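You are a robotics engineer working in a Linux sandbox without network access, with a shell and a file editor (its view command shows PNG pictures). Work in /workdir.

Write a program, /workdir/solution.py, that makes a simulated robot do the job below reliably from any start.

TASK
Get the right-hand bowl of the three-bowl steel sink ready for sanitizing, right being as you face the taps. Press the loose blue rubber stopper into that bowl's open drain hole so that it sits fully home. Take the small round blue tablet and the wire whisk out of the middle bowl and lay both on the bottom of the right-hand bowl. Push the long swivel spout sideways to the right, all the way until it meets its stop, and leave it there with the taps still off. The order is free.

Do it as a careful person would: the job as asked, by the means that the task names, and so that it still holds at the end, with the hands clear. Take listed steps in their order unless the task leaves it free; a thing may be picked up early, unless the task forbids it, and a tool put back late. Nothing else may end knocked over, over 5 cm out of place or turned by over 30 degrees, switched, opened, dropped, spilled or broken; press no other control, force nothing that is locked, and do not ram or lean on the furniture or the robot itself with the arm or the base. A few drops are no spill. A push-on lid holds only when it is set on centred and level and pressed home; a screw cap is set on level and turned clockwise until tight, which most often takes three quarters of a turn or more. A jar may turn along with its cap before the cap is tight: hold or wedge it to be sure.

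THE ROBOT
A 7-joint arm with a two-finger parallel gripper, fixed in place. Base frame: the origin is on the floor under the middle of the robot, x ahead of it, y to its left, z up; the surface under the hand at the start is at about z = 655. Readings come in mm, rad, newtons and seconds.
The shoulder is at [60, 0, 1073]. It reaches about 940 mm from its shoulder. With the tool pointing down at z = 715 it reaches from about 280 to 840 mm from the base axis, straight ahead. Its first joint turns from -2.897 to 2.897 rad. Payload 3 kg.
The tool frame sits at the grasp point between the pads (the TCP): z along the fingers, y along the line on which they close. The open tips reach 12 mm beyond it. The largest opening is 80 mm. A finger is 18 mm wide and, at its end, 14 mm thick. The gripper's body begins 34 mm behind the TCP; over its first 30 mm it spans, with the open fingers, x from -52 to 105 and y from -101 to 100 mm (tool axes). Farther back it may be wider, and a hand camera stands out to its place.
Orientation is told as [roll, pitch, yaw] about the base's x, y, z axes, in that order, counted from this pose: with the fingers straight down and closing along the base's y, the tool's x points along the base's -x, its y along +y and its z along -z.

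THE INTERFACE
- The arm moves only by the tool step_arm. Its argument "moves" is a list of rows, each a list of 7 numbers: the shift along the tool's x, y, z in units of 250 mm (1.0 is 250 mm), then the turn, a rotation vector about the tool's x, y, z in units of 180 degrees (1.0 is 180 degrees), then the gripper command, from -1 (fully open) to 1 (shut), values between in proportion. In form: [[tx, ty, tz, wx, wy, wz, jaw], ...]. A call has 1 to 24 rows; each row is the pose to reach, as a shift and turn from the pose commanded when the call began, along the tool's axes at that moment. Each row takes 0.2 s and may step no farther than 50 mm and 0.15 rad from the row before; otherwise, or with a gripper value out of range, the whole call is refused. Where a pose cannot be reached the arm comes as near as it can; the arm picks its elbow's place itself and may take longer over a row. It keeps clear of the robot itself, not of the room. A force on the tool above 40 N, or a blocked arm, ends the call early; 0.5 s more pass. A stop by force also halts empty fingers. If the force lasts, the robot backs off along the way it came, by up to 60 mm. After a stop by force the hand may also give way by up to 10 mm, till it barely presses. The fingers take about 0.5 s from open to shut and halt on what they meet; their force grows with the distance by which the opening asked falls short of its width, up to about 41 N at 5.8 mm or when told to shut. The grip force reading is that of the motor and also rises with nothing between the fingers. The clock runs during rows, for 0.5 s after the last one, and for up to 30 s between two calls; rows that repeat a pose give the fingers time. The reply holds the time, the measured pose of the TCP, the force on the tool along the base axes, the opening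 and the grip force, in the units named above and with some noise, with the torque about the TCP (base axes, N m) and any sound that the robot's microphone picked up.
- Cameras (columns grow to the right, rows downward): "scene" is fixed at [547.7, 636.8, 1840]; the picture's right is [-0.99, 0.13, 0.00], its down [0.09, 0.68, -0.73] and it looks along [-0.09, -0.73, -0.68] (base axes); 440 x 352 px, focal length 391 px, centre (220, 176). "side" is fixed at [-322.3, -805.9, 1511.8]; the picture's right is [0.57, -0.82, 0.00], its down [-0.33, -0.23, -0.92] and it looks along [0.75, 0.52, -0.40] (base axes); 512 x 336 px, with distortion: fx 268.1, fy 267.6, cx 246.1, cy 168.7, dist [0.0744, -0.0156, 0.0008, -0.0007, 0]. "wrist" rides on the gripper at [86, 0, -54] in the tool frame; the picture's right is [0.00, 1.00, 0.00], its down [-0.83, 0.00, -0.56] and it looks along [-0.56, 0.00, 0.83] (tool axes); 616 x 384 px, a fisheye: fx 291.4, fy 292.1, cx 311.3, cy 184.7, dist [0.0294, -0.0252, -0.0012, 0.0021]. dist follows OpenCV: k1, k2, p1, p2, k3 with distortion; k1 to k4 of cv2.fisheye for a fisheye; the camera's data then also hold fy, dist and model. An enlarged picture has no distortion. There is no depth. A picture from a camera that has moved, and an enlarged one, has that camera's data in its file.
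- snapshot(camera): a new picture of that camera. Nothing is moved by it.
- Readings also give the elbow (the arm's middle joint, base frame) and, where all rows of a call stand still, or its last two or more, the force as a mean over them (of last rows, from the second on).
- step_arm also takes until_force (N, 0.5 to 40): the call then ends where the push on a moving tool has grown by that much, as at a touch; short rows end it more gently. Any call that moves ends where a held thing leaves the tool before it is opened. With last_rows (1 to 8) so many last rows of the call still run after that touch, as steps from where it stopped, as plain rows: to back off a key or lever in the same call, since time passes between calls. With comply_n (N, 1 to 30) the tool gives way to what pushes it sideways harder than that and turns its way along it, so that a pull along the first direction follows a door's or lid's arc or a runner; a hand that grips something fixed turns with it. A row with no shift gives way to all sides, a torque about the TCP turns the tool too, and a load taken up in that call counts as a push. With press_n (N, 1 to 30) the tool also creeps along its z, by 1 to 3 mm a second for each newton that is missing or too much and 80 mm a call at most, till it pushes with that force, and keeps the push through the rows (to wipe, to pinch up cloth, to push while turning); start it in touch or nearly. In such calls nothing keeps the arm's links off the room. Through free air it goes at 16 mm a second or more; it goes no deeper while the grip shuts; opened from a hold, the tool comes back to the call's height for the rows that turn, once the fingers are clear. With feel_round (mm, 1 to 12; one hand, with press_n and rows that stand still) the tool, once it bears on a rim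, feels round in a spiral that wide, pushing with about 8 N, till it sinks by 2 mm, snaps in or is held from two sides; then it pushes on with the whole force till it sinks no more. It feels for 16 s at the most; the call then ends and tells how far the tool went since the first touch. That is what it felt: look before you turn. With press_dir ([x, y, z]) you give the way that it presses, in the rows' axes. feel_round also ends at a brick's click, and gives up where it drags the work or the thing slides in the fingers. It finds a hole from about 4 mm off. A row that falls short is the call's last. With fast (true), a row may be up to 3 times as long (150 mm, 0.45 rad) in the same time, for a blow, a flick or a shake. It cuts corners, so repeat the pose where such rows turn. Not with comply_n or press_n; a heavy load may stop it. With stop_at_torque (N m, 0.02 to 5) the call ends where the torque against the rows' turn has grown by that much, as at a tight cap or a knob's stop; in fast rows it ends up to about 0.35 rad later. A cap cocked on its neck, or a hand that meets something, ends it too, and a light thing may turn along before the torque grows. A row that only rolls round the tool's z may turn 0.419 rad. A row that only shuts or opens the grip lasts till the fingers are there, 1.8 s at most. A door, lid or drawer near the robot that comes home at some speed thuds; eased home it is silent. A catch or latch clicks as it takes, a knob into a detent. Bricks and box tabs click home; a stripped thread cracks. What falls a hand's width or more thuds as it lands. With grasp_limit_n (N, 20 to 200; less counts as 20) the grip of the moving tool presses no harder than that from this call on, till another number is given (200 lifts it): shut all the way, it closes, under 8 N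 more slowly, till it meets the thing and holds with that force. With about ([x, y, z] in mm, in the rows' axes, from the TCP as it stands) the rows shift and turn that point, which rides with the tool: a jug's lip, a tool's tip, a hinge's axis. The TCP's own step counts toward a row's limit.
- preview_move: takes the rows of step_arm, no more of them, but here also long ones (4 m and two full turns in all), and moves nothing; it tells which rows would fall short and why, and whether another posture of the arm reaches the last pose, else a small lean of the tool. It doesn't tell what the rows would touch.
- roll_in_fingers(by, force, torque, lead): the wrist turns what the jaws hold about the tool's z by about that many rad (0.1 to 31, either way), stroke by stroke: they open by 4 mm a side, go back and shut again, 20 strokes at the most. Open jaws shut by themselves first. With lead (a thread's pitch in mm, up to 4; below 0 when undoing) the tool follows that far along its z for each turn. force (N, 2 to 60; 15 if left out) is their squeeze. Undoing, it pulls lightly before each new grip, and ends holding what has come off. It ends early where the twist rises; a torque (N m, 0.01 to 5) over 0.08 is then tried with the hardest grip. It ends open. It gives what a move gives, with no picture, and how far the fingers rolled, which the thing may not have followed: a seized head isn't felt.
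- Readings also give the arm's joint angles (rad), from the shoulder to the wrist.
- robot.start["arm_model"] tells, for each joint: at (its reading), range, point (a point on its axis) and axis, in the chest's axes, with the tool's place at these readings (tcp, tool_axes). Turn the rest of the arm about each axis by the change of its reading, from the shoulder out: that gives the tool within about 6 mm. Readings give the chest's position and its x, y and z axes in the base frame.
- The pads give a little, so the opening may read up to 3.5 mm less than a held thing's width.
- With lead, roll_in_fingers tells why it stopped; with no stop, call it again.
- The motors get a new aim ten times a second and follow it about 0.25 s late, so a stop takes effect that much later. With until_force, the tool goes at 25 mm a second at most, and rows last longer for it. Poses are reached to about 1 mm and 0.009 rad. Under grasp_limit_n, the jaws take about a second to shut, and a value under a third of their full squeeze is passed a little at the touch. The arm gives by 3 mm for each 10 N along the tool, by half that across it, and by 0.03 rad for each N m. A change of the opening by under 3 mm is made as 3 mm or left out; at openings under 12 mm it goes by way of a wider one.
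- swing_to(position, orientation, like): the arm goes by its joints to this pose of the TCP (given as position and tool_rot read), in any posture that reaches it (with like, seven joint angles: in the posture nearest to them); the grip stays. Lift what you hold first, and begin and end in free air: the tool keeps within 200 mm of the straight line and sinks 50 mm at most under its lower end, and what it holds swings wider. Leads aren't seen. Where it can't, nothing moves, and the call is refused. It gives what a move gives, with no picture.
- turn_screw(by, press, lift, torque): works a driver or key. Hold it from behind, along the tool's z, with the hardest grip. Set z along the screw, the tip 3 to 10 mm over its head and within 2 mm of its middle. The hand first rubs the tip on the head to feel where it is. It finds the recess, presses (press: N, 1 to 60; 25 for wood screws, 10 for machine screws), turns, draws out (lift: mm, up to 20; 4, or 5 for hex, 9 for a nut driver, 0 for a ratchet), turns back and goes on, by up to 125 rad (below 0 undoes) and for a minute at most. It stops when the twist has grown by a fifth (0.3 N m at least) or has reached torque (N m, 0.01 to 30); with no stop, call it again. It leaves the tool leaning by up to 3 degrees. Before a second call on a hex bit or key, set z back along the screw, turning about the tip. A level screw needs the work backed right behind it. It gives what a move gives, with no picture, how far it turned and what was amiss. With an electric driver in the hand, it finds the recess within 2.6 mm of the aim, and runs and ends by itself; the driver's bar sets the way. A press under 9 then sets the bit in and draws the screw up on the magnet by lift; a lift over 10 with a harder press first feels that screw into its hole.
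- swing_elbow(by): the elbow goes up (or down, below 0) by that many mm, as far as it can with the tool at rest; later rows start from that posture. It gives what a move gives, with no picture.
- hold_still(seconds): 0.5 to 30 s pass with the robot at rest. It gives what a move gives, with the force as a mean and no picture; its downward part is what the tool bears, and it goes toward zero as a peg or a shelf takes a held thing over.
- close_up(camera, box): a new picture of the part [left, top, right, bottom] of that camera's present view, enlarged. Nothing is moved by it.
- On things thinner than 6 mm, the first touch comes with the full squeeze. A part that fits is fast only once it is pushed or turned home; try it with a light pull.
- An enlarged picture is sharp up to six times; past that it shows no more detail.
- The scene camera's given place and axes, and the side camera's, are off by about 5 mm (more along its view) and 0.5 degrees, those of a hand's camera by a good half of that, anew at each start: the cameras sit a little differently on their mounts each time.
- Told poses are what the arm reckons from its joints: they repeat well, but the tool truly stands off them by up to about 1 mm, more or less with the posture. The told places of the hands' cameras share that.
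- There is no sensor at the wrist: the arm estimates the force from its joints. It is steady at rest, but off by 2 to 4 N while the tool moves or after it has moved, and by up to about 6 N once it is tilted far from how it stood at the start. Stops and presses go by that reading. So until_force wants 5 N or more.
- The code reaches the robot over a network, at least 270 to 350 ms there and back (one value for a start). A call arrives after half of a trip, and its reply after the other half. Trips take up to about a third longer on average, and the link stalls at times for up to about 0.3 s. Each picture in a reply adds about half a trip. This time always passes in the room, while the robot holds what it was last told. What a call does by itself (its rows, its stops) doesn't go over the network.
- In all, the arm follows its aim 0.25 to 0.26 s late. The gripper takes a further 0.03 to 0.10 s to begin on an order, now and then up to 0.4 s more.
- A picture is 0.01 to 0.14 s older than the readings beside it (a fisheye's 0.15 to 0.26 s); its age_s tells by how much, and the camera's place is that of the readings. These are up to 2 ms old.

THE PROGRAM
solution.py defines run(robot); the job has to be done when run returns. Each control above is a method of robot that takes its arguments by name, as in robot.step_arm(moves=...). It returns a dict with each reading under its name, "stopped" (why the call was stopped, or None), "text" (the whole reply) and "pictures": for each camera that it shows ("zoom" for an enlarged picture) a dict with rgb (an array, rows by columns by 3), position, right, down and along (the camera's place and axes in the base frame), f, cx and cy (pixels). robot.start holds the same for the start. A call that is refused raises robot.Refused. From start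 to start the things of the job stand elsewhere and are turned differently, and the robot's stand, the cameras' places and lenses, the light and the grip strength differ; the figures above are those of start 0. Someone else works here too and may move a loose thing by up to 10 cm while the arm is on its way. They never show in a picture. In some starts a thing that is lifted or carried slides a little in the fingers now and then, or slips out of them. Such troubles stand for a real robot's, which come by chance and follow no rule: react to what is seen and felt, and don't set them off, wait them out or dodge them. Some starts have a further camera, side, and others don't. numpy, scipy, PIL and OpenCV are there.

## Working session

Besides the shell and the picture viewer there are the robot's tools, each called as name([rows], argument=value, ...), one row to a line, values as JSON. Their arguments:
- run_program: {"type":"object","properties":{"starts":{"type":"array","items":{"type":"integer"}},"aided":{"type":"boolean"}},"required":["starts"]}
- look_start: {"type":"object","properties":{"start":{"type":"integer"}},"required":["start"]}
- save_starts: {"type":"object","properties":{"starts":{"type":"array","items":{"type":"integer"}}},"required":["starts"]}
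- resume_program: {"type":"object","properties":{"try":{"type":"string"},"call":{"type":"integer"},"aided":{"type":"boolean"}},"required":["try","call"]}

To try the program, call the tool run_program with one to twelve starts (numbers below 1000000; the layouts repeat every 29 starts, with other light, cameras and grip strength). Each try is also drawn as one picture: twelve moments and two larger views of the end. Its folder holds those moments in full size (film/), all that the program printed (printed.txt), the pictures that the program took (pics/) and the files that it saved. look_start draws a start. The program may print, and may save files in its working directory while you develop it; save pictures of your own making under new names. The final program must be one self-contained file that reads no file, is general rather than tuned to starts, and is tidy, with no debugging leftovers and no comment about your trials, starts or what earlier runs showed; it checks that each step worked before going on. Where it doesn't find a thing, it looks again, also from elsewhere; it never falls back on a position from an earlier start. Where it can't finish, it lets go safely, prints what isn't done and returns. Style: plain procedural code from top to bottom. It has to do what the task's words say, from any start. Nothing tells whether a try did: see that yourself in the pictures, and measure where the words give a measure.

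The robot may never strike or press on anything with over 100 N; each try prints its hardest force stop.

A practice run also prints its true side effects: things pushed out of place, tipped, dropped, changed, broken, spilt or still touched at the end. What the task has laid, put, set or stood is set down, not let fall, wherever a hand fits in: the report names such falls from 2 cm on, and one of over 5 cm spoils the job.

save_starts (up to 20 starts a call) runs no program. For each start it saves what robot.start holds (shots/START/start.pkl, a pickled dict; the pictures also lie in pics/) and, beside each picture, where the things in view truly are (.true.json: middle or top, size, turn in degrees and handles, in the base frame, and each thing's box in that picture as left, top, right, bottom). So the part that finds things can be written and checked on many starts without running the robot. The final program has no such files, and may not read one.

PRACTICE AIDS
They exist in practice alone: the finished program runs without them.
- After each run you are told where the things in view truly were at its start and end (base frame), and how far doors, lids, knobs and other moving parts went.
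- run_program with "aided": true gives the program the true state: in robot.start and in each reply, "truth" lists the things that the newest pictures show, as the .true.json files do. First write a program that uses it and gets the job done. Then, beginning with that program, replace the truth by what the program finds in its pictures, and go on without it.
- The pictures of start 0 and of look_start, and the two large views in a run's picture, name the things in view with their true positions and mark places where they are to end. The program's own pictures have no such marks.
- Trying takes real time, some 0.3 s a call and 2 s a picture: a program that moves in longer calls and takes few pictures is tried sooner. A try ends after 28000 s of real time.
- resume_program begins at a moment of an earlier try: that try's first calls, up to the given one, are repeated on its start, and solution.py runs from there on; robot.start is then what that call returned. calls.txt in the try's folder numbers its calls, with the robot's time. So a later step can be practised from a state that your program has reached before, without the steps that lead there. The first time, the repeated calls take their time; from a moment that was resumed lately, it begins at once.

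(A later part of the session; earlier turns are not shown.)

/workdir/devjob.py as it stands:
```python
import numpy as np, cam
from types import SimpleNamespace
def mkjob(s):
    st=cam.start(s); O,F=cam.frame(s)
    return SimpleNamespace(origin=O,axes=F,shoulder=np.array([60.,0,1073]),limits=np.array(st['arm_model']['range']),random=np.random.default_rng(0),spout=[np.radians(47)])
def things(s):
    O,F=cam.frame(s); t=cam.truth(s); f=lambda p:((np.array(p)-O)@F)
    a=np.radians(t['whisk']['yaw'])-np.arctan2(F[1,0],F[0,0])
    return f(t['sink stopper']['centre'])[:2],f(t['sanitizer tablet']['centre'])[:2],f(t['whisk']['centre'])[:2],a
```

```bash
cd /workdir && cat src/a_head.py src/b_arm.py src/c_move.py
```

```text
"""Ready the right-hand bowl of a three-bowl sink for sanitizing.

The sink is found in the pictures, and all work is done in its own frame: the origin is on the
room's floor under the right-hand drain, u points to the taps, v to the left and z up (mm, rad).
Every move is first played through on a model of the arm and of the sink with its fittings.
"""
from types import SimpleNamespace

import cv2
import numpy as np
from scipy.optimize import least_squares
from scipy.spatial.transform import Rotation

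# The sink.
BOTTOM, GRATE, RIM = 655.0, 639.0, 892.0
HALF = np.array([245.0, 219.0])
RIGHT, MIDDLE = np.array([[0.0, 0.0], [0.0, 462.0]])
PIVOT = np.array([232.0, 450.0])
SPOUT = np.array([[0.0, 1010.0], [0.0, 1076.0], [188.0, 1181.0], [322.0, 1186.0], [336.0, 1140.0]])
SPOUT_TRAVEL = np.radians([54.0, -50.0])
BOXES = np.array([
    [[-315, -305, 0], [-245, 1230, 892]],       # front wall
    [[-315, -305, 0], [-276, 1230, 936]],       # front roll
    [[-315, -305, 0], [280, -219, 892]],        # right wall
    [[-315, -305, 0], [280, -255, 936]],        # right roll
    [[-245, 219, 0], [245, 243, 892]],          # divider
    [[-245, 681, 0], [245, 705, 892]],          # divider
    [[245, -305, 0], [400, 1230, 892]],         # back wall
    [[270, -305, 0], [400, 1230, 1120]],        # backsplash
    [[355, -900, 0], [900, 1500, 2500]],        # wall behind
    [[-800, -900, 0], [400, -370, 2500]],       # wall to the right
    [[208, 280, 980], [280, 620, 1075]],        # taps
    [[130, -380, 1170], [360, -175, 1600]],     # presoak dispenser
    [[125, -260, 1055], [280, -175, 1180]],     # its hose
    [[130, 830, 770], [360, 960, 1600]],        # soap dispenser and its tubes
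    [[-425, -120, 0], [-380, -72, 1190]],       # mop handle
], float)

# The loose things.
TABLET_RADIUS, TABLET_HEIGHT = 11.5, 11.0
PLUG_RADIUS, PLUG_DISC, PLUG_HEIGHT, KNOB_RADIUS, KNOB_EDGE = 41.0, 11.0, 52.0, 14.0, 49.0
HANDLE_END = -19.0
# Along the whisk from its middle: distance, height of its axis as it lies, and radius.
WHISK = np.array([[-134, 11, 10], [-40, 16, 10], [0, 19, 10], [40, 22, 21], [80, 26, 28], [118, 27, 26]], float)
# Along the whisk from its middle: distance and half the width of its outline.
WHISK_OUTLINE = np.array([[-133, 10.5], [-22, 10.5], [-17, 5], [0, 7], [20, 11], [60, 21], [80, 24.5], [98, 26],
                          [120, 23], [135, 14], [144, 0]])

# The arm: link offsets and twists, the sense and zero of each joint, and balls that cover its links.
LINKS = [(0, 0, 0), (0, 0, -1), (0, 316, 1), (82.5, 0, 1), (-82.5, 384, -1), (0, 0, 1), (88, 0, 1)]
SENSE = np.array([1, 1, 1, -1, 1, -1, 1.0])
ZERO = np.array([0, 0, 0, 0, 0, np.pi, np.pi / 4])
FLANGE_TO_TCP = 207.0
STRAIGHT_ELBOW = 0.467
CHAINS = [
    (1, (0, -80, 0), (0, -170, 0), 60, 2), (2, (0, 0, -110), (30, 0, -50), 58, 2),
    (2, (82, 20, 0), (82, 60, 0), 55, 2), (3, (0, 0, 20), (0, 0, 60), 55, 2),
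    (3, (-50, 50, 15), (-82, 100, 0), 58, 2), (4, (0, 0, -250), (0, 0, -215), 58, 2),
    (4, (0, 30, -190), (0, 55, -165), 48, 2), (4, (16, 82, -135), (16, 100, -45), 27, 4),
    (4, (-16, 82, -135), (-16, 100, -45), 27, 4), (4, (0, 40, 0), (0, 82, 0), 52, 3),
    (5, (0, 0, -5), (0, 0, 12), 50, 2), (5, (45, 0, 15), (45, 20, 15), 45, 2),
    (5, (88, -20, 0), (88, 45, 0), 46, 3), (6, (0, 0, 60), (0, 0, 80), 45, 2),
    (6, (28, 28, 80), (52, 52, 82), 29, 2), (7, (0, -73, -90), (0, 73, -90), 30, 5),
    (7, (0, -78, -57), (0, 78, -57), 22, 5), (7, (10, -93, -42), (10, 93, -42), 8, 2),
    (7, (-10, -93, -42), (-10, 93, -42), 8, 2), (7, (-50, -10, -47), (-50, -10, -79), 2, 2),
    (7, (-50, 10, -47), (-50, 10, -79), 2, 2), (7, (96, -11, -50), (108, -11, -68), 1, 2),
    (7, (96, 11, -50), (108, 11, -68), 1, 2), (7, (93, 0, -66), (93, 0, -66), 16, 1),
    (7, (40, 0, -88), (64, 0, -79), 10, 2)]
BALLS = np.array([(link, *p, r) for link, a, b, r, n in CHAINS for p in np.linspace(a, b, n)])
BALL_LINK = BALLS[:, 0].astype(int)
FINGER = np.array([[0, 7, 4, 11], [0, 13, -12, 12], [0, 18, -27, 12]], float)
TIP, PAD_MIDDLE, PAD_HALF_WIDTH, FINGER_THICKNESS, WIDE = 12.0, 4.0, 9.0, 14.0, 80.0
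DOWN = np.diag([-1.0, 1.0, -1.0])
UP = np.array([0.0, 0.0, 1.0])
CAMERA_AT = np.array([86.0, 0.0, -54.0])
CAMERA_TILT = 0.593

# The height from which the hand goes down into a bowl, and the least gap that a planned move must leave.
HOVER, LEAST_ROOM = 1000.0, 3.0


# ---------------------------------------------------------------- arm model

def turn(axis, angle):
    """Rotation matrices about x, y or z (0, 1, 2) for any array of angles."""
    vectors = np.multiply.outer(np.asarray(angle, float), np.eye(3)[axis])
    return Rotation.from_rotvec(vectors.reshape(-1, 3)).as_matrix().reshape(vectors.shape + (3,))


def turn_between(start, end):
    """Rotation vectors that take the axes `start` to the axes `end`."""
    change = end @ np.swapaxes(start, -1, -2)
    return Rotation.from_matrix(change.reshape(-1, 3, 3)).as_rotvec().reshape(change.shape[:-1])


def link_frames(job, q):
    """Axes and origins of the seven links and of the tool, for any array of postures."""
    angle = q * SENSE + ZERO
    x, y, z = (np.broadcast_to(row, q.shape[:-1] + (3,)) for row in job.axes)
    p = (job.shoulder - job.origin) @ job.axes
    axes, points = [], []
    for i, (a, d, twist) in enumerate(LINKS):
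        if twist:
            y, z = twist * z, -twist * y
        p = p + a * x + d * z
        c, s = np.cos(angle[..., i, None]), np.sin(angle[..., i, None])
        x, y = c * x + s * y, c * y - s * x
        axes.append(np.stack([x, y, z], -1))
        points.append(p)
    axes.append(np.stack([(y - x) / 2 ** 0.5, -(x + y) / 2 ** 0.5, z], -1))
    points.append(p + FLANGE_TO_TCP * z)
    return np.stack(axes, -3), np.stack(points, -2)


def solve_joints(job, q, position, axes, rounds):
    """Least joint motion from q to the tool poses, as the arm itself does it; also the miss in mm."""
    for step in range(rounds + 1):
        frames, points = link_frames(job, q)
        error = np.concatenate([(position - points[..., 7, :]) / 300, turn_between(frames[..., 7, :, :], axes)], -1)
        if step == rounds:
            return q, 300 * np.linalg.norm(error, axis=-1)
        spin = frames[..., :7, :, 2] * SENSE[:, None]
        effect = np.concatenate([np.cross(spin, points[..., 7:, :] - points[..., :7, :]) / 300, spin], -1)
        gram = np.swapaxes(effect, -1, -2) @ effect + 1e-4 * np.eye(6)
        change = (effect @ np.linalg.solve(gram, error[..., None]))[..., 0]
        q = q + change / np.maximum(1, np.abs(change).max(-1, keepdims=True) / 0.4)


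def spout_points(angle, count=40):
    """Points along the spout's tube, swung by `angle` from straight ahead toward the left."""
    length = np.r_[0, np.cumsum(np.linalg.norm(np.diff(SPOUT, axis=0), axis=1))]
    reach, z = (np.interp(np.linspace(0, length[-1], count), length, column) for column in SPOUT.T)
    return np.c_[PIVOT[0] - reach * np.cos(angle), PIVOT[1] + reach * np.sin(angle), z]


def finger_balls(opening):
    one = FINGER + [0, opening / 2, 0, 0]
    return np.concatenate([one, one * [1, -1, 1, 1]])


def slim_fingers(opening):
    """The fingers without their margin, for slow and guarded work next to a wall."""
    return finger_balls(opening) - [0, 0, 0, 2]


def gap_between(centres, radii, others):
    """Smallest gap between balls that move and fixed balls (rows of x, y, z, radius)."""
    squares = (centres ** 2).sum(-1)[..., None] - 2 * centres @ others[:, :3].T + (others[:, :3] ** 2).sum(-1)
    return (np.sqrt(np.maximum(squares, 0)) - others[:, 3] - radii[..., None]).min((-1, -2))


def clearance(job, q, riders, things=None, spout=None):
    """Smallest gap in mm between the arm and its surroundings; nearness of a joint's end counts too.

    `riders` are balls in the tool frame (fingers, what they hold), which may touch the bowl's bottom.
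    `things` are fixed balls to keep off, and `spout` takes the place of the spout's balls.
    """
    frames, points = link_frames(job, q)
    body = points[..., BALL_LINK, :] + (frames[..., BALL_LINK, :, :] @ BALLS[:, 1:4, None])[..., 0]
    ridden = points[..., 7:, :] + riders[..., :3] @ np.swapaxes(frames[..., 7, :, :], -1, -2)
    centres = np.concatenate([body, ridden], -2)
    radii = np.concatenate([np.broadcast_to(BALLS[:, 4], body.shape[:-1]),
                            np.broadcast_to(riders[..., 3], ridden.shape[:-1])], -1)
    gaps = [(body[..., 2] - BALLS[:, 4] - BOTTOM).min(-1) + 4]
    for low, high in BOXES:
        out = np.maximum(low - centres, centres - high)
        distance = np.sqrt((np.maximum(out, 0) ** 2).sum(-1)) + np.minimum(out.max(-1), 0)
        gaps.append((distance - radii).min(-1))
    if spout is None:
        tube = np.concatenate([spout_points(angle, 24) for angle in job.spout])
        gaps.append(gap_between(centres, radii, np.c_[tube, np.full(len(tube), 22.0)]))
    else:
        gaps.append(gap_between(body, radii[..., :len(BALLS)], spout))
    if things is not None and len(things):
        gaps.append(gap_between(centres, radii, things) + 6)
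    shoulder = (job.shoulder - job.origin) @ job.axes
    column = np.array([[*(shoulder - drop * UP), 115] for drop in range(0, 350, 70)])
    far = np.r_[BALL_LINK >= 5, np.ones(ridden.shape[-2], bool)]
    gaps.append(gap_between(centres[..., far, :], radii[..., far], column))
    hand, forearm = np.r_[BALL_LINK == 7, np.ones(ridden.shape[-2], bool)], np.flatnonzero(BALL_LINK == 4)[:-3]
    apart = np.linalg.norm(centres[..., hand, None, :] - body[..., None, forearm, :], axis=-1)
    gaps.append((apart - radii[..., hand, None] - BALLS[forearm, 4]).min((-1, -2)) - 5)
    gaps.append(200 * np.minimum(q - job.limits[:, 0], job.limits[:, 1] - q).min(-1))
    bend = q[..., 3] - STRAIGHT_ELBOW
    gaps.append(200 * bend * np.abs(bend))
    return np.min(gaps, axis=0)


def postures(job, position, axes):
    """One posture for each tool pose, with the elbow swung at random; also whether it gets there."""
    count = len(position)
    reach = (position - FLANGE_TO_TCP * axes[:, :, 2]) @ job.axes.T + job.origin - job.shoulder
    swing = job.random.normal(0, 0.45, count)
    q = np.tile([0.0, 0.3, 0.0, 1.7, 0.0, 1.1, 0.0], (count, 1))
    q[:, 0] = np.arctan2(reach[:, 1], reach[:, 0]) - swing
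    q[:, 2] = swing
    spin = np.swapaxes(link_frames(job, q)[0][:, 7], 1, 2) @ axes
    q[:, 6] = np.arctan2(spin[:, 1, 0] - spin[:, 0, 1], spin[:, 0, 0] + spin[:, 1, 1])
    q, miss = solve_joints(job, q, position, axes, 14)
    middle = job.limits.mean(1)
    return (q - middle + np.pi) % (2 * np.pi) - np.pi + middle, miss < 0.5


def awkwardness(job, q):
    """Cost, in mm of clearance, of an elbow swung sideways or a wrist near its straight line."""
    points = link_frames(job, q)[1]
    across = np.cross(points[..., 4, :] - points[..., 0, :], UP)
    across /= np.linalg.norm(across, axis=-1, keepdims=True)
    sideways = ((points[..., 3, :] - points[..., 0, :]) * across).sum(-1)
    return np.abs(sideways) / 40 + 3 * np.maximum(np.abs(q[..., 4]) - 1.0, 0)


def best_poses(job, family, low, high, things=None, spout=None, enough=30.0, keep=30):
    """Search a family of tool poses for those with most room and least cost.

    family(numbers) gives the positions, axes, riders and costs for rows of numbers between low and high.
    """
    low, high = np.array(low, float), np.array(high, float)
    numbers = job.random.uniform(low, high, (900, len(low)))
    q, pool = None, None
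    for spread in (0.06, 0.03, 0.015, None):
        position, axes, riders, cost = family(numbers)
        if q is None:
            q, reached = postures(job, position, axes)
        else:
            q, miss = solve_joints(job, q, position, axes, 5)
            reached = miss < 0.5
        room = np.where(reached, clearance(job, q, riders, things, spout), -999)
        cost = cost + awkwardness(job, q)
        new = [numbers, q, room, cost]
        pool = new if pool is None else [np.concatenate(pair) for pair in zip(pool, new)]
        order = np.argsort(pool[3] - np.minimum(pool[2], enough))
        chosen = []
        for i in order[:600]:
            if len(chosen) < keep and (np.abs(pool[1][chosen] - pool[1][i]).max(-1, initial=0) > 0.15).all():
                chosen.append(i)
        pool = [part[chosen] for part in pool]
        if spread:
            numbers, q = np.repeat(pool[0], 14, 0), np.repeat(pool[1], 14, 0)
            numbers = np.clip(numbers + job.random.normal(0, spread, numbers.shape) * (high - low), low, high)
            q = q + job.random.normal(0, 2.5 * spread, q.shape)
    position, axes, riders, _ = family(pool[0])
    riders = np.broadcast_to(riders, (len(position),) + riders.shape[-2:])
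    return SimpleNamespace(numbers=pool[0], q=pool[1], room=pool[2], cost=pool[3],
                           position=position, axes=axes, riders=riders)


def between(start, end, count):
    """`count` poses on the straight way from one (position, axes) to another, the first left out."""
    spin = turn_between(start[1], end[1])
    poses = []
    for part in np.linspace(0, 1, count + 1)[1:]:
        change = Rotation.from_rotvec((part * spin).reshape(-1, 3)).as_matrix().reshape(spin.shape + (3,))
        poses.append((start[0] + part * (end[0] - start[0]), change @ start[1]))
    return poses


def rehearse(job, q, poses, riders, things=None, spout=None):
    """Follow tool poses on the model; gives the last posture and the least clearance on the way."""
    room = np.inf
    for position, axes in poses:
        before = q
        q, miss = solve_joints(job, q, position, axes, 3)
        smooth = (miss < 1) & (np.abs(q - before).max(-1) < 0.5)
        room = np.minimum(room, np.where(smooth, clearance(job, q, riders, things, spout), -999))
    return q, room


# ---------------------------------------------------------------- moving

class Setback(Exception):
    """A step did not go as planned; the caller backs out and looks again."""


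def note(job, reply):
    """Keep the readings of a move, with the tool's pose in the sink's frame."""
    if reply is not job.reply:
        job.reply, job.looked = reply, None
    job.q = np.array(reply["joint angles"], float)
    job.position = (np.array(reply["position"]) - job.origin) @ job.axes
    job.tool = job.axes.T @ Rotation.from_euler("xyz", reply["tool_rot"]).as_matrix() @ DOWN
    return reply


def step_through(job, poses, **options):
    """Send tool poses as rows, in as many calls as it takes; False if a call was cut short."""
    for first in range(0, len(poses), 24):
        rows = [[*((position - job.position) @ job.tool / 250), *(turn_between(job.tool, axes) @ job.tool / np.pi),
                 1 - 2 * job.opening / WIDE] for position, axes in poses[first:first + 24]]
        reply = note(job, job.robot.step_arm(moves=np.round(rows, 6).tolist(), **options))
        if reply["stopped"] or np.linalg.norm(poses[first:first + 24][-1][0] - job.position) > 15:
            return False
    return True


def poses_along(start, corners, pace):
    """Poses at most `pace` mm apart on the straight ways from `start` through the corner poses."""
    poses = []
    for corner in corners:
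        length = max(np.linalg.norm(corner[0] - start[0]), 300 * np.linalg.norm(turn_between(start[1], corner[1])))
        poses += between(start, corner, max(1, int(np.ceil(length / pace))))
        start = corner
    return poses


def move(job, corners, pace=28.0, **options):
    """Go straight through the corner poses, `pace` mm to a row; False if it was cut short."""
    return step_through(job, poses_along((job.position, job.tool), corners, pace), **options)


def set_fingers(job, opening, **options):
    """Open or shut the fingers where the tool stands; gives the opening that they reach."""
    job.opening = opening
    step_through(job, [(job.position, job.tool)] * 3, **options)
    return job.reply["opening"]


def riders_now(job):
    return np.concatenate([finger_balls(job.reply["opening"]), job.load])


def travel(job, target):
    """Swing by the joints to a posture above the sink, by way of another one if that gives more room."""
    riders = riders_now(job)

    def room_between(a, b):
        part = np.linspace(0, 1, 25)[:, None, None]
        return clearance(job, a + part * (b - a), riders).min(0)

    def above_sink(n):
        return n[:, :3], turn(2, n[:, 3]) @ turn(1, n[:, 4]) @ DOWN, riders, 10 * np.abs(n[:, 4])

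    route = [target]
    wanted = min(30, clearance(job, np.array([job.q, target]), riders).min() - 3)
    direct = room_between(job.q[None], target[None])[0]
    if direct < wanted:
        stops = best_poses(job, above_sink, [-260, 0, HOVER, -4, -0.3], [0, 520, 1300, 4, 0.3], enough=45, keep=40).q
        stops = np.concatenate([stops, (job.q + target) / 2 + job.random.normal(0, 0.2, (120, 7))])
        room = np.minimum(room_between(job.q[None], stops), room_between(stops, target[None]))
        length = np.linalg.norm(stops - job.q, axis=1) + np.linalg.norm(stops - target, axis=1)
        best = np.argmax(np.minimum(room, wanted) - 2 * length)
        if max(room[best], direct) < min(8, wanted):
            raise Setback("no clear way above the sink")
        if room[best] > direct:
            route.insert(0, stops[best])
    for goal in route:
        start = job.q
        points = link_frames(job, np.linspace(start, goal, 10))[1][:, 7]
        length = np.linalg.norm(np.diff(points, axis=0), axis=1).sum()
        count = int(max(length / 350, np.abs(goal - start).max() / 2.0)) + 1
        for q in np.linspace(start, goal, count + 1)[1:]:
            frames, points = link_frames(job, q)
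            angles = Rotation.from_matrix(job.axes @ frames[7] @ DOWN).as_euler("xyz")
            reply = job.robot.swing_to(position=(job.axes @ points[7] + job.origin).tolist(),
                                       orientation=angles.tolist(), like=q.tolist())
            if note(job, reply)["stopped"] or np.linalg.norm(link_frames(job, job.q)[1] - points, axis=1).max() > 50:
                raise Setback(f"a swing fell short ({reply['stopped']})")


def plan_way(job, goals, things=None, variants=10, descent=True):
    """Choose one of the goal poses and a way from it up out of its bowl; a descent has to lead back there too.

    Gives the goal, the corner poses from the goal upward, the posture at the top and the room on the way.
    """
    pick = np.repeat(np.arange(len(goals.q)), variants)
    start, riders, cost = (goals.position[pick], goals.axes[pick]), goals.riders[pick], goals.cost[pick]
    free = np.array([-70.0, 0.0, 0.0]) + np.where(start[0][:, 1:2] > MIDDLE[1] / 2, [0, MIDDLE[1] - 40, 0], [0, 30, 0])
    inward = (free - start[0]) * [1, 1, 0]
    upright = turn_between(start[1], Rotation.from_rotvec(np.cross(UP, start[1][:, :, 2])).as_matrix() @ start[1])
    shift, level, higher = job.random.uniform(0, 1, (3, len(pick), 1)) * (np.arange(len(pick)) % variants > 0)[:, None]
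    corners = [start, (start[0] + 70 * UP, start[1])]
    for height, part in ((850, 0.7), (HOVER + 60 * higher, 1.0)):
        position = start[0] * [1, 1, 0] + part * shift * inward + np.maximum(height, corners[1][0][:, 2:]) * UP
        corners.append((position, Rotation.from_rotvec(part * level * upright).as_matrix() @ start[1]))
    low_part = [start] + between(corners[0], corners[1], 3)
    high_part = between(corners[1], corners[2], 6) + between(corners[2], corners[3], 7)
    q, low = rehearse(job, goals.q[pick], low_part, riders, things)
    top, high = rehearse(job, q, high_part, riders, things)
    if descent:
        q, high_again = rehearse(job, top, high_part[::-1], riders, things)
        q, low_again = rehearse(job, q, low_part[::-1], riders, things)
        low, high = np.minimum(low, low_again), np.minimum(high, high_again)
        cost = cost + 20 * np.abs(q - goals.q[pick]).max(-1)
    room = np.minimum(low, high)
    best = np.argmax(np.minimum(room, 30) + 0.4 * np.minimum(high, 35) - cost - shift[:, 0] - level[:, 0])
    return SimpleNamespace(corners=[(p[best], axes[best]) for p, axes in corners], top=top[best], room=room[best],
                           high_room=high[best], numbers=goals.numbers[pick[best]], riders=riders[best], things=things)


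def hand_axes(yaw, pitch, roll=0.0):
    return turn(2, yaw) @ turn(0, roll) @ turn(1, pitch) @ DOWN


def way_to_drain(job, opening, things=None, yaw=None):
    """A way down to where the finger tips touch the knob of a stopper that is home in the right-hand drain."""
    def family(n):
        axes = hand_axes(n[:, 0], n[:, 1])
        tips = np.array([*RIGHT, GRATE + PLUG_HEIGHT]) + PAD_HALF_WIDTH * np.tanh(20 * n[:, 1:2]) * axes[:, :, 0]
        cost = 60 * np.abs(n[:, 1]) + (0 if yaw is None else 20 * (1 - np.cos(n[:, 0] - yaw)))
        return tips - TIP * axes[:, :, 2], axes, finger_balls(opening), cost
    return plan_way(job, best_poses(job, family, [-4, -0.6], [4, 0.6], things, enough=20), things)


def go_down(job, way, opening=None):
    """Travel to the top of a planned way and follow it down to the corner just above its goal."""
    if way.room < LEAST_ROOM:
        raise Setback("no room for the hand there")
    travel(job, way.top)
    if opening is not None:
        job.opening = opening
    poses = poses_along((job.position, job.tool), way.corners[:0:-1], 14)
    room = rehearse(job, job.q, poses, way.riders, way.things)[1]
    if room < 0:
        raise Setback("the arm does not stand as planned")
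    guard = {} if min(room, way.high_room) > 18 else {"until_force": 12}
    if not move(job, way.corners[:0:-1], **guard):
        raise Setback(f"stopped on the way down ({job.reply['stopped']})")


def go_up(job):
    """Rise out of the bowl from where the tool stands, with whatever it holds."""
    if job.position[2] > HOVER - 25:
        return
    here = SimpleNamespace(q=job.q[None], position=job.position[None], axes=job.tool[None], numbers=np.zeros((1, 1)),
                           riders=riders_now(job)[None], cost=np.zeros(1))
    way = plan_way(job, here, variants=60, descent=False)
    guard = {} if way.high_room > 18 else {"until_force": 15}
    if not (move(job, way.corners[1:2], pace=12) and move(job, way.corners[2:], pace=22, **guard)):
        raise Setback(f"stopped on the way up ({job.reply['stopped']})")
```

```bash
cd /workdir && cat src/f_work.py src/g_run.py
```

```text
# ---------------------------------------------------------------- the things as obstacles

def plug_balls(centre, foot):
    rim = np.c_[centre + 32 * heading(np.arange(8) * np.pi / 4), np.full((8, 2), [foot + 6, 10])]
    return np.concatenate([rim, [[*centre, foot + 26, 8], [*centre, foot + 38, 18]]])


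def whisk_balls(whisk):
    along, height, radius = (np.interp(np.linspace(WHISK[0, 0], WHISK[-1, 0], 14), WHISK[:, 0], c) for c in WHISK.T)
    return np.c_[whisk.centre + along[:, None] * heading(whisk.angle), BOTTOM + height, radius]


def obstacles(job, but):
    """Balls for all that lies in the bowls, save the thing named; of a whisk so named, the wires still count."""
    balls = [plug_balls(MIDDLE, GRATE)]
    if job.plug is not None and but != "plug":
        balls.append(plug_balls(job.plug.centre, job.plug.foot))
    if job.tablet is not None and but != "tablet":
        balls.append([[*job.tablet.centre, BOTTOM + 2, 13]])
    if job.whisk is not None:
        balls.append(whisk_balls(job.whisk)[9 if but == "whisk" else 0:])
    return np.concatenate(balls)


def in_tool_frame(job, balls):
    return np.c_[(balls[:, :3] - job.position) @ job.tool, balls[:, 3]]


# ---------------------------------------------------------------- taking and setting down

def tip_drop(axes, opening):
    """How far the lowest corner of the fingers lies below the TCP."""
    return np.abs(axes[..., 2, :]) @ np.array([PAD_HALF_WIDTH, opening / 2 + FINGER_THICKNESS, TIP])


def plug_grips(job):
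    def family(n):
        axes = hand_axes(n[:, 0], n[:, 1])
        position = np.array([*job.plug.centre, job.plug.foot + PLUG_HEIGHT - 7]) - PAD_MIDDLE * axes[:, :, 2]
        return position, axes, finger_balls(56), 25 * np.abs(n[:, 1])
    return best_poses(job, family, [-4, -0.9], [4, 0.9], obstacles(job, "plug"))


def tablet_grips(job):
    def family(n):
        axes = hand_axes(n[:, 0], n[:, 1])
        position = np.array([*job.tablet.centre, 0]) - (TIP - 2) * axes[:, :, 2] + 5 * np.sin(n[:, 1:2]) * axes[:, :, 0]
        position[:, 2] = BOTTOM + 1.2 + tip_drop(axes, 0)
        return position, axes, slim_fingers(38), 25 * np.abs(n[:, 1]) + 60 * np.maximum(n[:, 1] - 0.6, 0) ** 2
    return best_poses(job, family, [-4, -0.65], [4, 0.9], obstacles(job, "tablet"))


def whisk_grips(job):
    def family(n):
        axes = hand_axes(job.whisk.angle + np.pi * (n[:, 0] > 0), n[:, 1], n[:, 2])
        height = BOTTOM + np.interp(n[:, 3], *WHISK.T[:2])
        middle = np.c_[job.whisk.centre + n[:, 3:4] * heading(job.whisk.angle), height]
        position = middle - PAD_MIDDLE * axes[:, :, 2]
        position[:, 2] = np.maximum(position[:, 2], BOTTOM + 1.5 + tip_drop(axes, 44))
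        return position, axes, finger_balls(44), 25 * np.abs(n[:, 1]) + 50 * np.abs(n[:, 2]) + np.abs(n[:, 3] + 55) / 3
    return best_poses(job, family, [-1, -0.5, -0.2, -100], [1, 0.5, 0.2, -47], obstacles(job, "whisk"))


def come_over(job, name, way, opening):
    """Go down to just above a thing and look at it again; gives the goal, set right by what is seen.

    Where a close look has just failed and the thing still shows at the same place from above, that place counts.
    """
    go_down(job, way, opening)
    planned = getattr(job, name)
    confirmed = job.doubted is not None and np.linalg.norm(job.doubted - planned.centre) < 8
    seen = planned if confirmed else look_closely(job, name)
    job.doubted = planned.centre
    if seen is None:
        raise Setback(f"the {name} does not show from close by")
    spin = turn(2, (seen.angle - planned.angle + np.pi) % (2 * np.pi) - np.pi)
    position = np.array([*seen.centre, 0]) + spin @ (way.corners[0][0] - [*planned.centre, 0])
    goal = position, spin @ way.corners[0][1]
    poses = poses_along((job.position, job.tool), [(position + 35 * UP, goal[1]), goal], 20)
    room = rehearse(job, job.q, poses, way.riders, way.things)[1]
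    if np.linalg.norm(position - way.corners[0][0]) > 25 or room < min(8, way.room - 5):
        raise Setback(f"the {name} has moved")
    setattr(job, name, seen)
    job.doubted = None
    return goal


def lower(job, position, axes):
    """Ease down to a pose; a touch is taken for arrival when it comes within 3 mm of it."""
    touched = not (move(job, [(position + 35 * UP, axes)], pace=12, until_force=10)
                   and move(job, [(position, axes)], pace=3, until_force=7))
    if job.position[2] > position[2] + 3:
        raise Setback("met something on the way down")
    if touched:
        move(job, [(job.position + 1.5 * UP, job.tool)])


def take(job, name, way, opening, widths, force):
    """Go down to a thing, shut the fingers on it and check by their opening that they have it."""
    lower(job, *come_over(job, name, way, opening))
    job.taken = SimpleNamespace(way=way, opening=opening, height=job.position[2])
    width = set_fingers(job, 0.0, grasp_limit_n=force)
    if not widths[0] < width < widths[1]:
        raise Setback(f"the fingers missed the {name} (opening {width:.0f} mm)")


def check_hold(job, name):
    if job.reply["opening"] < 6:
        raise Setback(f"the {name} slipped out")


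def let_go(job):
    set_fingers(job, job.taken.opening)
    job.load, job.taken = np.zeros((0, 4)), None


def back_out(job):
    """After a setback: set down what is still held, open the fingers and rise out of the bowl."""
    if job.taken is not None:
        if job.reply["opening"] >= 6:
            if job.position[2] > RIM:
                go_down(job, job.taken.way)
            move(job, [(np.array([*job.position[:2], job.taken.height]), job.tool)], pace=4, until_force=8)
        let_go(job)
    go_up(job)


def plan_rest(job, name):
    """A way to a free place on the right-hand bowl's bottom for what the hand has just gripped there."""
    height, held, riders = job.position[2], job.tool, np.concatenate([finger_balls(44), job.load])

    def family(n):
        cost = np.abs(np.hypot(*n[:, :2].T) - 110) / 30
        return np.c_[n[:, :2], np.full(len(n), height)], turn(2, n[:, 2]) @ held, riders, cost

    things = np.concatenate([obstacles(job, name), [[*RIGHT, GRATE, 55]]])
    return plan_way(job, best_poses(job, family, [-170, -150, -4], [170, 150, 4], things), things)


def carry_over(job, name):
    """Lift what the hand has gripped over the divider and set it down in the right-hand bowl."""
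    way = plan_rest(job, name)
    if way.room < LEAST_ROOM:
        raise Setback(f"no free place for the {name}")
    setattr(job, name, None)
    go_up(job)
    check_hold(job, name)
    go_down(job, way)
    check_hold(job, name)
    position, axes = way.corners[0]
    move(job, [(position + 25 * UP, axes)], pace=10, until_force=7)
    for _ in range(3):
        if job.position[2] > position[2] + 3:
            check_hold(job, name)
            move(job, [(position - 0.3 * UP, axes)], pace=2.5, until_force=7)
    check_hold(job, name)
    let_go(job)
    job.laid.add(name)


def draw(job, way, start, shift):
    """Draw the hand along the bottom, as far as the arm has room and nothing holds it back."""
    poses = poses_along((start, job.tool), [(start + [*shift, 0], job.tool)], 2)
    while rehearse(job, job.q, poses[::-4][::-1], way.riders)[1] < min(5, way.room - 3):
        del poses[-4:]
    step_through(job, poses, until_force=12)


def drag_disc(job, name, lead, height):
    """Draw a round thing toward the drain under one finger of the open hand, which reaches where a grip does not.

    The finger bears on it at that height, and if there is room, `lead` mm ahead of its middle.
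    """
    thing, things = getattr(job, name), obstacles(job, name)
    inward = bowl_of(thing) - thing.centre
    length = min(55, np.linalg.norm(inward) - 95)
    if length < 10:
        raise Setback(f"no room for the hand at the {name}")
    if name == "plug":
        things = np.concatenate([things, plug_balls(thing.centre, thing.foot)[-2:]])

    def family(n):
        axes = hand_axes(n[:, 0], n[:, 1], n[:, 2])
        edge = np.c_[-PAD_HALF_WIDTH * np.tanh(20 * n[:, 1]), np.sign(n[:, 3]) * (WIDE + FINGER_THICKNESS) / 2,
                     np.full(len(n), TIP)]
        spot = np.c_[thing.centre + lead * heading(n[:, 4]), np.full(len(n), BOTTOM + height)]
        cost = 10 * np.abs(n[:, 1]) + 30 * np.abs(n[:, 2]) - 8 * heading(n[:, 4]) @ inward / np.linalg.norm(inward)
        return spot - (axes @ edge[..., None])[..., 0], axes, slim_fingers(WIDE), cost

    goals = best_poses(job, family, [-4, -1.1, -0.05, -1, -4], [4, 1.1, 0.05, 1, 4], things, enough=20)
    way = plan_way(job, goals, things)
    position, axes = come_over(job, name, way, WIDE)
    lower(job, position + 4 * UP, axes)
    if move(job, [(position - 6 * UP, axes)], pace=1, until_force=6):
        raise Setback(f"the finger missed the {name}")
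    setattr(job, name, None)
    start = job.position - 1.5 * UP
    move(job, [(start, axes)])
    draw(job, way, start, length * inward / np.linalg.norm(inward))


def move_tablet(job):
    way = plan_way(job, tablet_grips(job), obstacles(job, "tablet"))
    if way.room < LEAST_ROOM:
        return drag_disc(job, "tablet", 0, TABLET_HEIGHT)
    take(job, "tablet", way, 38, (6, 27), 25)
    job.load = in_tool_frame(job, np.array([[*job.tablet.centre, BOTTOM + 5, TABLET_RADIUS]]))
    carry_over(job, "tablet")


def rake_whisk(job):
    """Draw the whisk away from a wall with the shut fingers set behind it."""
    whisk, job.whisk = job.whisk, None
    along, bowl, things = heading(whisk.angle), bowl_of(whisk), obstacles(job, "whisk")
    across = np.array([-along[1], along[0]])
    across *= np.sign(across @ (bowl - whisk.centre))
    hand = np.concatenate([finger_balls(0), BALLS[BALL_LINK == 7, 1:]])

    def family(n):
        axes = hand_axes(n[:, 0], n[:, 1])
        tips = whisk.centre + n[:, 2:3] * along - n[:, 3:4] * across
        position = np.c_[tips - TIP * axes[:, :2, 2], BOTTOM + 5 + tip_drop(axes, 0)]
        gap = gap_between(position[:, None] + hand[:, :3] @ axes.transpose(0, 2, 1), hand[:, 3], whisk_balls(whisk))
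        cost = 10 * np.abs(n[:, 1]) + np.abs(n[:, 2] + 45) / 8 + n[:, 3] / 10 + 3 * np.maximum(-gap, 0)
        return position, axes, slim_fingers(0), cost

    way = plan_way(job, best_poses(job, family, [-4, -0.65, -120, 17], [4, 0.8, 120, 60], things, enough=20), things)
    position, axes = way.corners[0]
    go_down(job, way, 0.0)
    lower(job, position, axes)
    draw(job, way, position, across * np.clip(across @ (bowl - whisk.centre) + way.numbers[3] - 70, 35, 100))
    move(job, [(job.position - 4 * np.array([*across, 0]), job.tool)])


def move_whisk(job):
    way = plan_way(job, whisk_grips(job), obstacles(job, "whisk"))
    if way.room < 10:
        return rake_whisk(job)
    take(job, "whisk", way, 44, (12, 25), 200)
    job.load = in_tool_frame(job, whisk_balls(job.whisk))
    carry_over(job, "whisk")


def plan_slide(job, things):
    """Corner poses that take the gripped stopper, low over the bottom and turning as need be, to its seat."""
    count, start, grip = 600, job.plug.centre, job.position - [*job.plug.centre, job.plug.foot]
    angle, share = 3 * job.random.uniform(-1, 1, count) ** 3, job.random.uniform(0, 1, count)
    detour = job.random.uniform(-150, 150, (count, 2)) * job.random.uniform(0, 1, (count, 1))
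    lift = job.random.choice([15, 70], count)

    def held_at(place, height, spin):
        foot = np.c_[np.broadcast_to(place, (count, 2)), np.broadcast_to(height, count)]
        return foot + turn(2, spin) @ grip, turn(2, spin) @ job.tool

    corners = [held_at(start, BOTTOM + lift, 0 * angle), held_at(start / 2 + detour, BOTTOM + lift, share * angle),
               held_at(RIGHT, BOTTOM + lift, angle), held_at(RIGHT, GRATE, angle)]
    poses = corners[:1] + [pose for a, b, n in zip(corners, corners[1:], (8, 8, 3)) for pose in between(a, b, n)]
    room = rehearse(job, np.tile(job.q, (count, 1)), poses, riders_now(job), things)[1]
    best = np.argmax(np.minimum(room, 25) - 3 * np.abs(angle) - lift / 6 - np.linalg.norm(detour, axis=1) / 25)
    if room[best] < LEAST_ROOM:
        raise Setback("no clear way to the drain")
    return [(position[best], axes[best]) for position, axes in corners]


def place_plug(job):
    """Take the stopper by its knob, carry it over the bottom, and lower and press it into the drain."""
    things = obstacles(job, "plug")
    way = plan_way(job, plug_grips(job), things)
    if way.room < 2 * LEAST_ROOM:
        return drag_disc(job, "plug", 31, PLUG_DISC)
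    take(job, "plug", way, 56, (14, 31), 200)
    job.load = in_tool_frame(job, plug_balls(job.plug.centre, job.plug.foot) - [0, 0, 0, 12])
    *corners, (position, axes) = plan_slide(job, things)
    job.plug = None
    if not move(job, corners + [(position + 28 * UP, axes)], pace=12):
        raise Setback(f"stopped on the way to the drain ({job.reply['stopped']})")
    check_hold(job, "plug")
    move(job, [(position + 3 * UP, axes)], pace=2.5, until_force=8)
    move(job, [(job.position - 12 * UP, axes)], pace=0.8, until_force=20)
    let_go(job)


def press_plug(job):
    """Press on the knob with the shut fingers; True if they come down freely to its height when it is home."""
    way = way_to_drain(job, 0.0, obstacles(job, "plug"))
    go_down(job, way, 0.0)
    position, axes = way.corners[0]
    for _ in range(2):
        move(job, [(position + 22 * UP, axes)], pace=12)
        free = move(job, [(position, axes)], pace=2, until_force=7)
        move(job, [(position - 5 * UP, axes)], pace=1, until_force=30)
        if free:
            return True
    return False


# ---------------------------------------------------------------- the spout

def plan_push(job):
    """A posture above the spout's left side, and the tool's pose beside its level stretch for any angle and lift."""
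    first = job.spout[0] + 0.15

    def pose(n, angle, lift=0.0):
        axes = turn(2, (first - angle) * n[..., 3]) @ hand_axes(n[..., 0], n[..., 1])
        tips = [*PIVOT, SPOUT[3, 1] - 14 + lift] + n[..., 2:3] * [-np.cos(angle), np.sin(angle), 0]
        return tips - TIP * axes[..., 2], axes

    def tube(angle):
        return np.c_[spout_points(min(angle - 0.08, job.spout[0])), np.full(40, 6.0)]

    def family(n):
        return *pose(n, first, 60), finger_balls(0), 25 * np.abs(n[:, 1]) + np.abs(n[:, 2] - 265) / 5

    goals = best_poses(job, family, [-4, -1.5, 230, 0], [4, 1.5, 305, 1], spout=tube(first), enough=20, keep=80)
    q, room = goals.q, goals.room
    for angle, lift in [(first, 30)] + [(angle, 0) for angle in np.linspace(first, SPOUT_TRAVEL[1], 22)]:
        q, gap = rehearse(job, q, [pose(goals.numbers, angle, lift)], finger_balls(0), spout=tube(angle))
        room = np.minimum(room, gap)
    best = np.argmax(np.minimum(room, 20) - goals.cost - awkwardness(job, q))
    if room[best] < LEAST_ROOM:
        raise Setback("no room to push the spout")
    job.score = goals.numbers[best].round(2), room[best]
    return goals.q[best], lambda angle, lift=0.0: pose(goals.numbers[best], angle, lift)


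def push_spout(job):
    """Push the spout with the side of the shut fingers, round to the right until it goes no farther."""
    def angle_now():
        tips = job.position + TIP * job.tool[:, 2]
        return np.arctan2(tips[1] - PIVOT[1], PIVOT[0] - tips[0])

    top, pose = plan_push(job)
    first, last = job.spout[0] + 0.15, SPOUT_TRAVEL[1]
    go_up(job)
    set_fingers(job, 0.0)
    travel(job, top)
    if not move(job, [pose(first, 60), pose(first)], pace=5, until_force=8):
        raise Setback("met something beside the spout")
    job.spout = list(np.linspace(last, job.spout[0], 12))
    if step_through(job, [pose(angle) for angle in np.arange(first, last + 0.22, -0.02)[1:]]):
        drag, extra = np.hypot(*job.reply["ft_force"][:2]), 0.0
        for _ in range(4):
            before = angle_now()
            poses = [pose(angle) for angle in np.arange(before, last - 0.02, -0.005)[1:]]
            if step_through(job, poses, until_force=min(10 + extra, 36)) or before - angle_now() < 0.006:
                break
            extra = drag
    back = angle_now() + 0.06
    move(job, [pose(back), pose(back, 60)], pace=10)


# ---------------------------------------------------------------- the job

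def seat_plug(job):
    """One try at getting the stopper home; True when it is seen in the drain and felt to be all the way down."""
    if np.linalg.norm(search(job, "plug", [RIGHT]).centre - RIGHT) > 7 or job.proud:
        job.seated = job.proud = False
        place_plug(job)
        if np.linalg.norm(search(job, "plug", [RIGHT]).centre - RIGHT) > 7:
            return False
    job.seated = job.seated or press_plug(job)
    job.proud = not job.seated
    return job.seated


def lay(job, name):
    """One try at laying a thing in the right-hand bowl; True when it has been set down and is seen there."""
    if name not in job.laid:
        search(job, name, [MIDDLE, RIGHT])
        (move_whisk if name == "whisk" else move_tablet)(job)
    if name in job.laid and bowl_of(search(job, name, [RIGHT, MIDDLE])) is not RIGHT:
        job.laid.remove(name)
    return name in job.laid


def swing_spout(job):
    """One try at pushing the spout to its right-hand stop; True when it is seen there."""
    if len(job.spout) > 1:
        locate_spout(job)
    if not job.pushed or job.spout[0] > SPOUT_TRAVEL[1] + 0.04:
        push_spout(job)
        job.pushed = True
        locate_spout(job)
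    return job.spout[0] < SPOUT_TRAVEL[1] + 0.04


def keep_trying(job, step, tries):
    """Repeat a step until it has worked, backing out after each setback."""
    for _ in range(tries):
        try:
            if step(job):
                return True
        except (Setback, job.robot.Refused) as trouble:
            print("Setback:", trouble)
            try:
                back_out(job)
            except (Setback, job.robot.Refused) as trouble:
                print("Setback while backing out:", trouble)
    return False


def run(robot):
    model = robot.start["arm_model"]
    job = SimpleNamespace(
        robot=robot, reply=None, random=np.random.default_rng(0), limits=np.array(model["range"]),
        shoulder=np.array(robot.start["chest position"]) + model["point"][0],
        origin=np.zeros(3), axes=np.eye(3), mount=np.zeros(6), sightings=[], yaw=0.0,
        spout=list(np.linspace(*SPOUT_TRAVEL, 20)), plug=None, whisk=None, tablet=None, doubted=None,
        opening=WIDE, load=np.zeros((0, 4)), taken=None, seated=False, proud=False, pushed=False, laid=set())
    note(job, robot.start)
    if not all(keep_trying(job, step, 3) for step in (locate_sink, locate_spout, measure_sink)):
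        print("Nothing is done: the sink could not be measured.")
        return
    in_bowl = {"the stopper in the drain": seat_plug,
               "the tablet in the right-hand bowl": lambda job: lay(job, "tablet"),
               "the whisk in the right-hand bowl": lambda job: lay(job, "whisk")}
    everything = {**in_bowl, "the spout at its right-hand stop": swing_spout}
    for parts, tries in ((in_bowl, 7), (everything, 5), (everything, 3)):
        undone = [part for part, step in parts.items() if not keep_trying(job, step, tries)]
    print("Not done: " + "; ".join(undone) if undone else "All done.")
```

look_start(start=27)

```text
time: 0.0
position: [427.3, 76.2, 1412.5]
tool_rot: [0.0, 0.0, 0.0]
ft_force: [0.0, 0.0, 0.0]
wrist_torque: [0.0, 0.0, 0.0]
opening: 79.9
grasp_force: 0.0
joint angles: [0.051, -0.372, 0.103, 1.552, 0.04, 1.96, 0.162]
elbow: [21.2, 7.1, 1396.9]
chest position: [-0.2, 0.1, 1073.2]
chest axes: [[1.0, 0.0, 0.0], [0.0, 1.0, 0.0], [0.0, 0.0, 1.0]]
pictures: runs/023_start27/pics/000_scene.png, runs/023_start27/pics/000_wrist.png, runs/023_start27/pics/000_side.png
```

View /workdir/runs/023_start27/pics/000_scene.png

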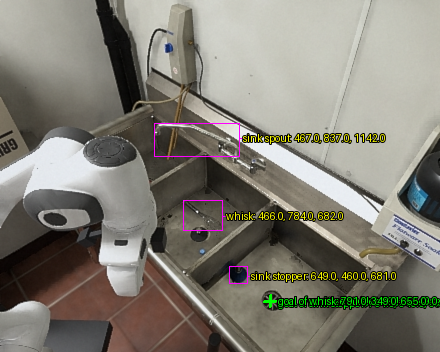

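```bash
cd /workdir && cat shots/27/pics/000_scene.true.json | head -120; ls shots/27/pics; cat runs/016_start27/printed.txt | tail -40; cat dry.py
```

```text
{"time_s": 0.0, "things": [{"name": "sink stopper", "centre": [649.0, 460.0, 681.0], "size": [82.0, 82.0, 52.0], "yaw": -98.0, "tilt": 0, "foot_top_z": [655.0, 707.0], "box": [229, 266, 247, 283]}, {"name": "sanitize sink drain", "top": [791.0, 349.0, 639.0], "size": [90.0, 90.0], "yaw": -45.0}, {"name": "sanitizer tablet", "centre": [486.0, 572.0, 660.0], "size": [23.0, 23.0, 11.0], "yaw": 133.0, "tilt": 0, "foot_top_z": [655.0, 666.0]}, {"name": "sanitize sink", "top": [791.0, 349.0, 655.0], "size": [398.0, 450.0], "yaw": -45.0}, {"name": "whisk", "centre": [466.0, 784.0, 682.0], "size": [289.0, 56.0, 53.0], "yaw": -45.0, "tilt": 0, "foot_top_z": [655.0, 708.0], "handles": [[408.0, 839.0, 669.0]], "box": [183, 200, 222, 230]}, {"name": "sink spout", "centre": [467.0, 837.0, 1142.0], "handles": [[379.0, 840.0, 1182.0]], "moves": "turns", "axis": [0.0, 0.0, 1.0], "pivot": [637.0, 831.0, 1007.0], "now": -45.0, "shut_open": [-52.0, 52.0], "box": [154, 123, 239, 156]}]}000_scene.json
000_scene.png
000_scene.true.json
000_side.json
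000_side.png
000_side.true.json
000_wrist.json
000_wrist.png
000_wrist.true.json
RESULT whisk asked [-25 -95   0] got [ -2. -36.] 3
RESULT whisk asked [-130    0    0] got [-25.   5.] -6
"""Kinematic dry run of the whole program, with truth in place of vision."""
import sys,time,pickle,os,io,contextlib,copy
os.environ['OMP_NUM_THREADS']='1'; os.environ['OPENBLAS_NUM_THREADS']='1'
exec(open('final.py').read())
import cam
from devjob import mkjob,things
from multiprocessing import Pool
np.set_printoptions(suppress=True,legacy='1.25')
class Refused(Exception): pass
class Fake:
    Refused=Refused
    def __init__(s,stand,P,T,W,a,shift=(0,0)):
        s.j=mkjob(stand); s.j.origin=s.j.origin-s.j.axes@np.array([*shift,0.]); st=dict(cam.start(stand)); s.q=np.array(st['joint angles'],float); s.open=80.; s.t=0
        s.w=dict(plug=SimpleNamespace(centre=P.copy(),angle=0.,foot=BOTTOM),tablet=SimpleNamespace(centre=T.copy(),angle=0.),whisk=SimpleNamespace(centre=W.copy(),angle=a))
        s.spout=np.radians(47); s.held=None; s.start={**st,**s.reply(None)}; s.worst=99; s.events=[]
    def pose(s):
        f,p=link_frames(s.j,s.q); return p[7],f[7]
    def reply(s,stopped):
        p,a=s.pose()
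        return {'joint angles':s.q.tolist(),'position':(s.j.axes@p+s.j.origin).tolist(),'tool_rot':Rotation.from_matrix(s.j.axes@a@DOWN).as_euler('xyz').tolist(),'opening':s.open,'stopped':stopped,'ft_force':[0,0,0],'time':round(s.t)}
    def moved(s,p0,a0):
        p,a=s.pose(); tip=p+TIP*a[:,2]; s.j.spout=[s.spout]
        L=s.j.limits; s.j.limits=L+[-9,9]; c=clearance(s.j,s.q,finger_balls(s.open),spout=np.c_[spout_points(s.spout),np.full(40,10.)]); s.j.limits=L
        if c<s.worst: s.worst=c; s.where=(round(s.t),p.round().astype(int).tolist())
        if s.held:
            t=s.w[s.held]; R=a@a0.T; z=s.hz; c=p+R@(np.array([*t.centre,z])-p0); t.centre=c[:2]; s.hz=c[2]
            if s.held=='whisk': d=R@s.hd; s.hd=d; t.angle=np.arctan2(d[1],d[0])
        elif tip[2]<720:
            for k,(t,r) in [(k,x) for k in (-1,1) for x in ((s.w['tablet'],13),(s.w['plug'],43))]:
                f=tip+k*(s.open/2+7)*a[:,1]; f=f-9*np.tanh(20*a[2,0])*a[:,0]
                if s.open>70 and f[2]<BOTTOM+11 and np.linalg.norm(f[:2]-t.centre)<r:
                    if abs(p[2]-p0[2])<.3: t.centre=t.centre+(p-p0)[:2]
                    elif p[2]<p0[2] and s.guard: return True
            t=s.w['whisk']
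            if s.open<5 and abs(p[2]-p0[2])<.3:
                B=whisk_balls(t); d=np.linalg.norm(B[:,:3]-tip,axis=1)-B[:,3]; i=np.argmin(d)
                if d[i]<12: t.centre=t.centre+(p-p0)[:2]
        ang=np.arctan2(tip[1]-PIVOT[1],PIVOT[0]-tip[0])
        if 1150<tip[2]<1190 and s.open<5 and 0<ang-s.spout<0.09 and np.linalg.norm(tip[:2]-PIVOT)<330:
            s.spout=max(ang-0.09,SPOUT_TRAVEL[1]); return ang-0.09<SPOUT_TRAVEL[1]
    def step_arm(s,moves,**kw):
        P,A=s.pose(); s.guard='until_force' in kw; stopped=None; prev=np.zeros(7)
        for r in np.array(moves):
            if np.linalg.norm(r[:3]-prev[:3])*250>50 or np.linalg.norm(r[3:6]-prev[3:6])*np.pi>0.15: raise Refused('row too long')
            prev=r; p0,a0=s.pose(); s.t+=.2
            s.q=np.clip(solve_joints(s.j,s.q,P+A@r[:3]*250,A@Rotation.from_rotvec(r[3:6]*np.pi).as_matrix(),4)[0],*s.j.limits.T)
            if s.moved(p0,a0): stopped='force'; break
        want=(1-r[6])*40; p,a=s.pose()
        if s.held and want>25:
            if s.held=='plug': s.w['plug'].foot=GRATE if np.linalg.norm(s.w['plug'].centre)<6 else BOTTOM
            s.held=None
        elif not s.held and want<1 and s.open>30 and p[2]<730:
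            for n,t in s.w.items():
                d=np.linalg.norm((whisk_balls(t)[:,:2] if n=='whisk' else t.centre[None])-p[:2],axis=1).min()
                if d<18: s.held=n; s.hz=BOTTOM+10; s.hd=np.array([*heading(t.angle),0])
        s.open=20. if s.held else want; s.t+=1
        return s.reply(stopped)
    def swing_to(s,position,orientation,like):
        for q in np.linspace(s.q,like,12)[1:]:
            p0,a0=s.pose(); s.q=q; s.moved(p0,a0)
        s.t+=3; return s.reply(None)
def place_sink(job,pictures): job.origin,job.axes=job.robot.j.origin,job.robot.j.axes; return True
def fit_sink(job,picture,bowl): job.sightings.append(0); return True
def enlarge(job,centre,half): return None
def snapshot(job,camera): return None
def find_spout(job,picture): return job.robot.spout
def find(job,picture,bowl,name):
    t=job.robot.w[name]; return copy.deepcopy(t) if bowl_of(t) is bowl else None
def one(case):
    f=Fake(*case); buf=io.StringIO(); t=time.process_time()
    with contextlib.redirect_stdout(buf): run(f)
    L=buf.getvalue().strip().split('\n'); from collections import Counter
    base=((f.j.shoulder-f.j.origin)@f.j.axes)[:2].round().astype(int)
    return L[-1]=='All done.',len(L)-1,'%d %s P%s T%s W%s %d t%d cpu%d worst %.0f %s %s %s'%(case[0],base,case[1].round().astype(int),(case[2]-MIDDLE).round().astype(int),(case[3]-MIDDLE).round().astype(int),np.degrees(case[4])%360,f.t,time.process_time()-t,f.worst,f.where if f.worst<10 else '',L[-1].replace(' in the right-hand bowl','').replace(' at its right-hand stop','').replace(' in the drain',''),dict(Counter(l[9:40] for l in L[:-1])))
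def many(C,quiet=True):
    with Pool(2) as p: R=p.map(one,C,chunksize=1)
    for ok,n,l in R:
        if not ok or n or not quiet or '[' in l.split('worst')[1]: print(l)
    print(sum(r[0] for r in R),'of',len(R)); return R
if __name__=='__main__':
    many([(s,*things(s)) for s in map(int,sys.argv[1:])],False)
```

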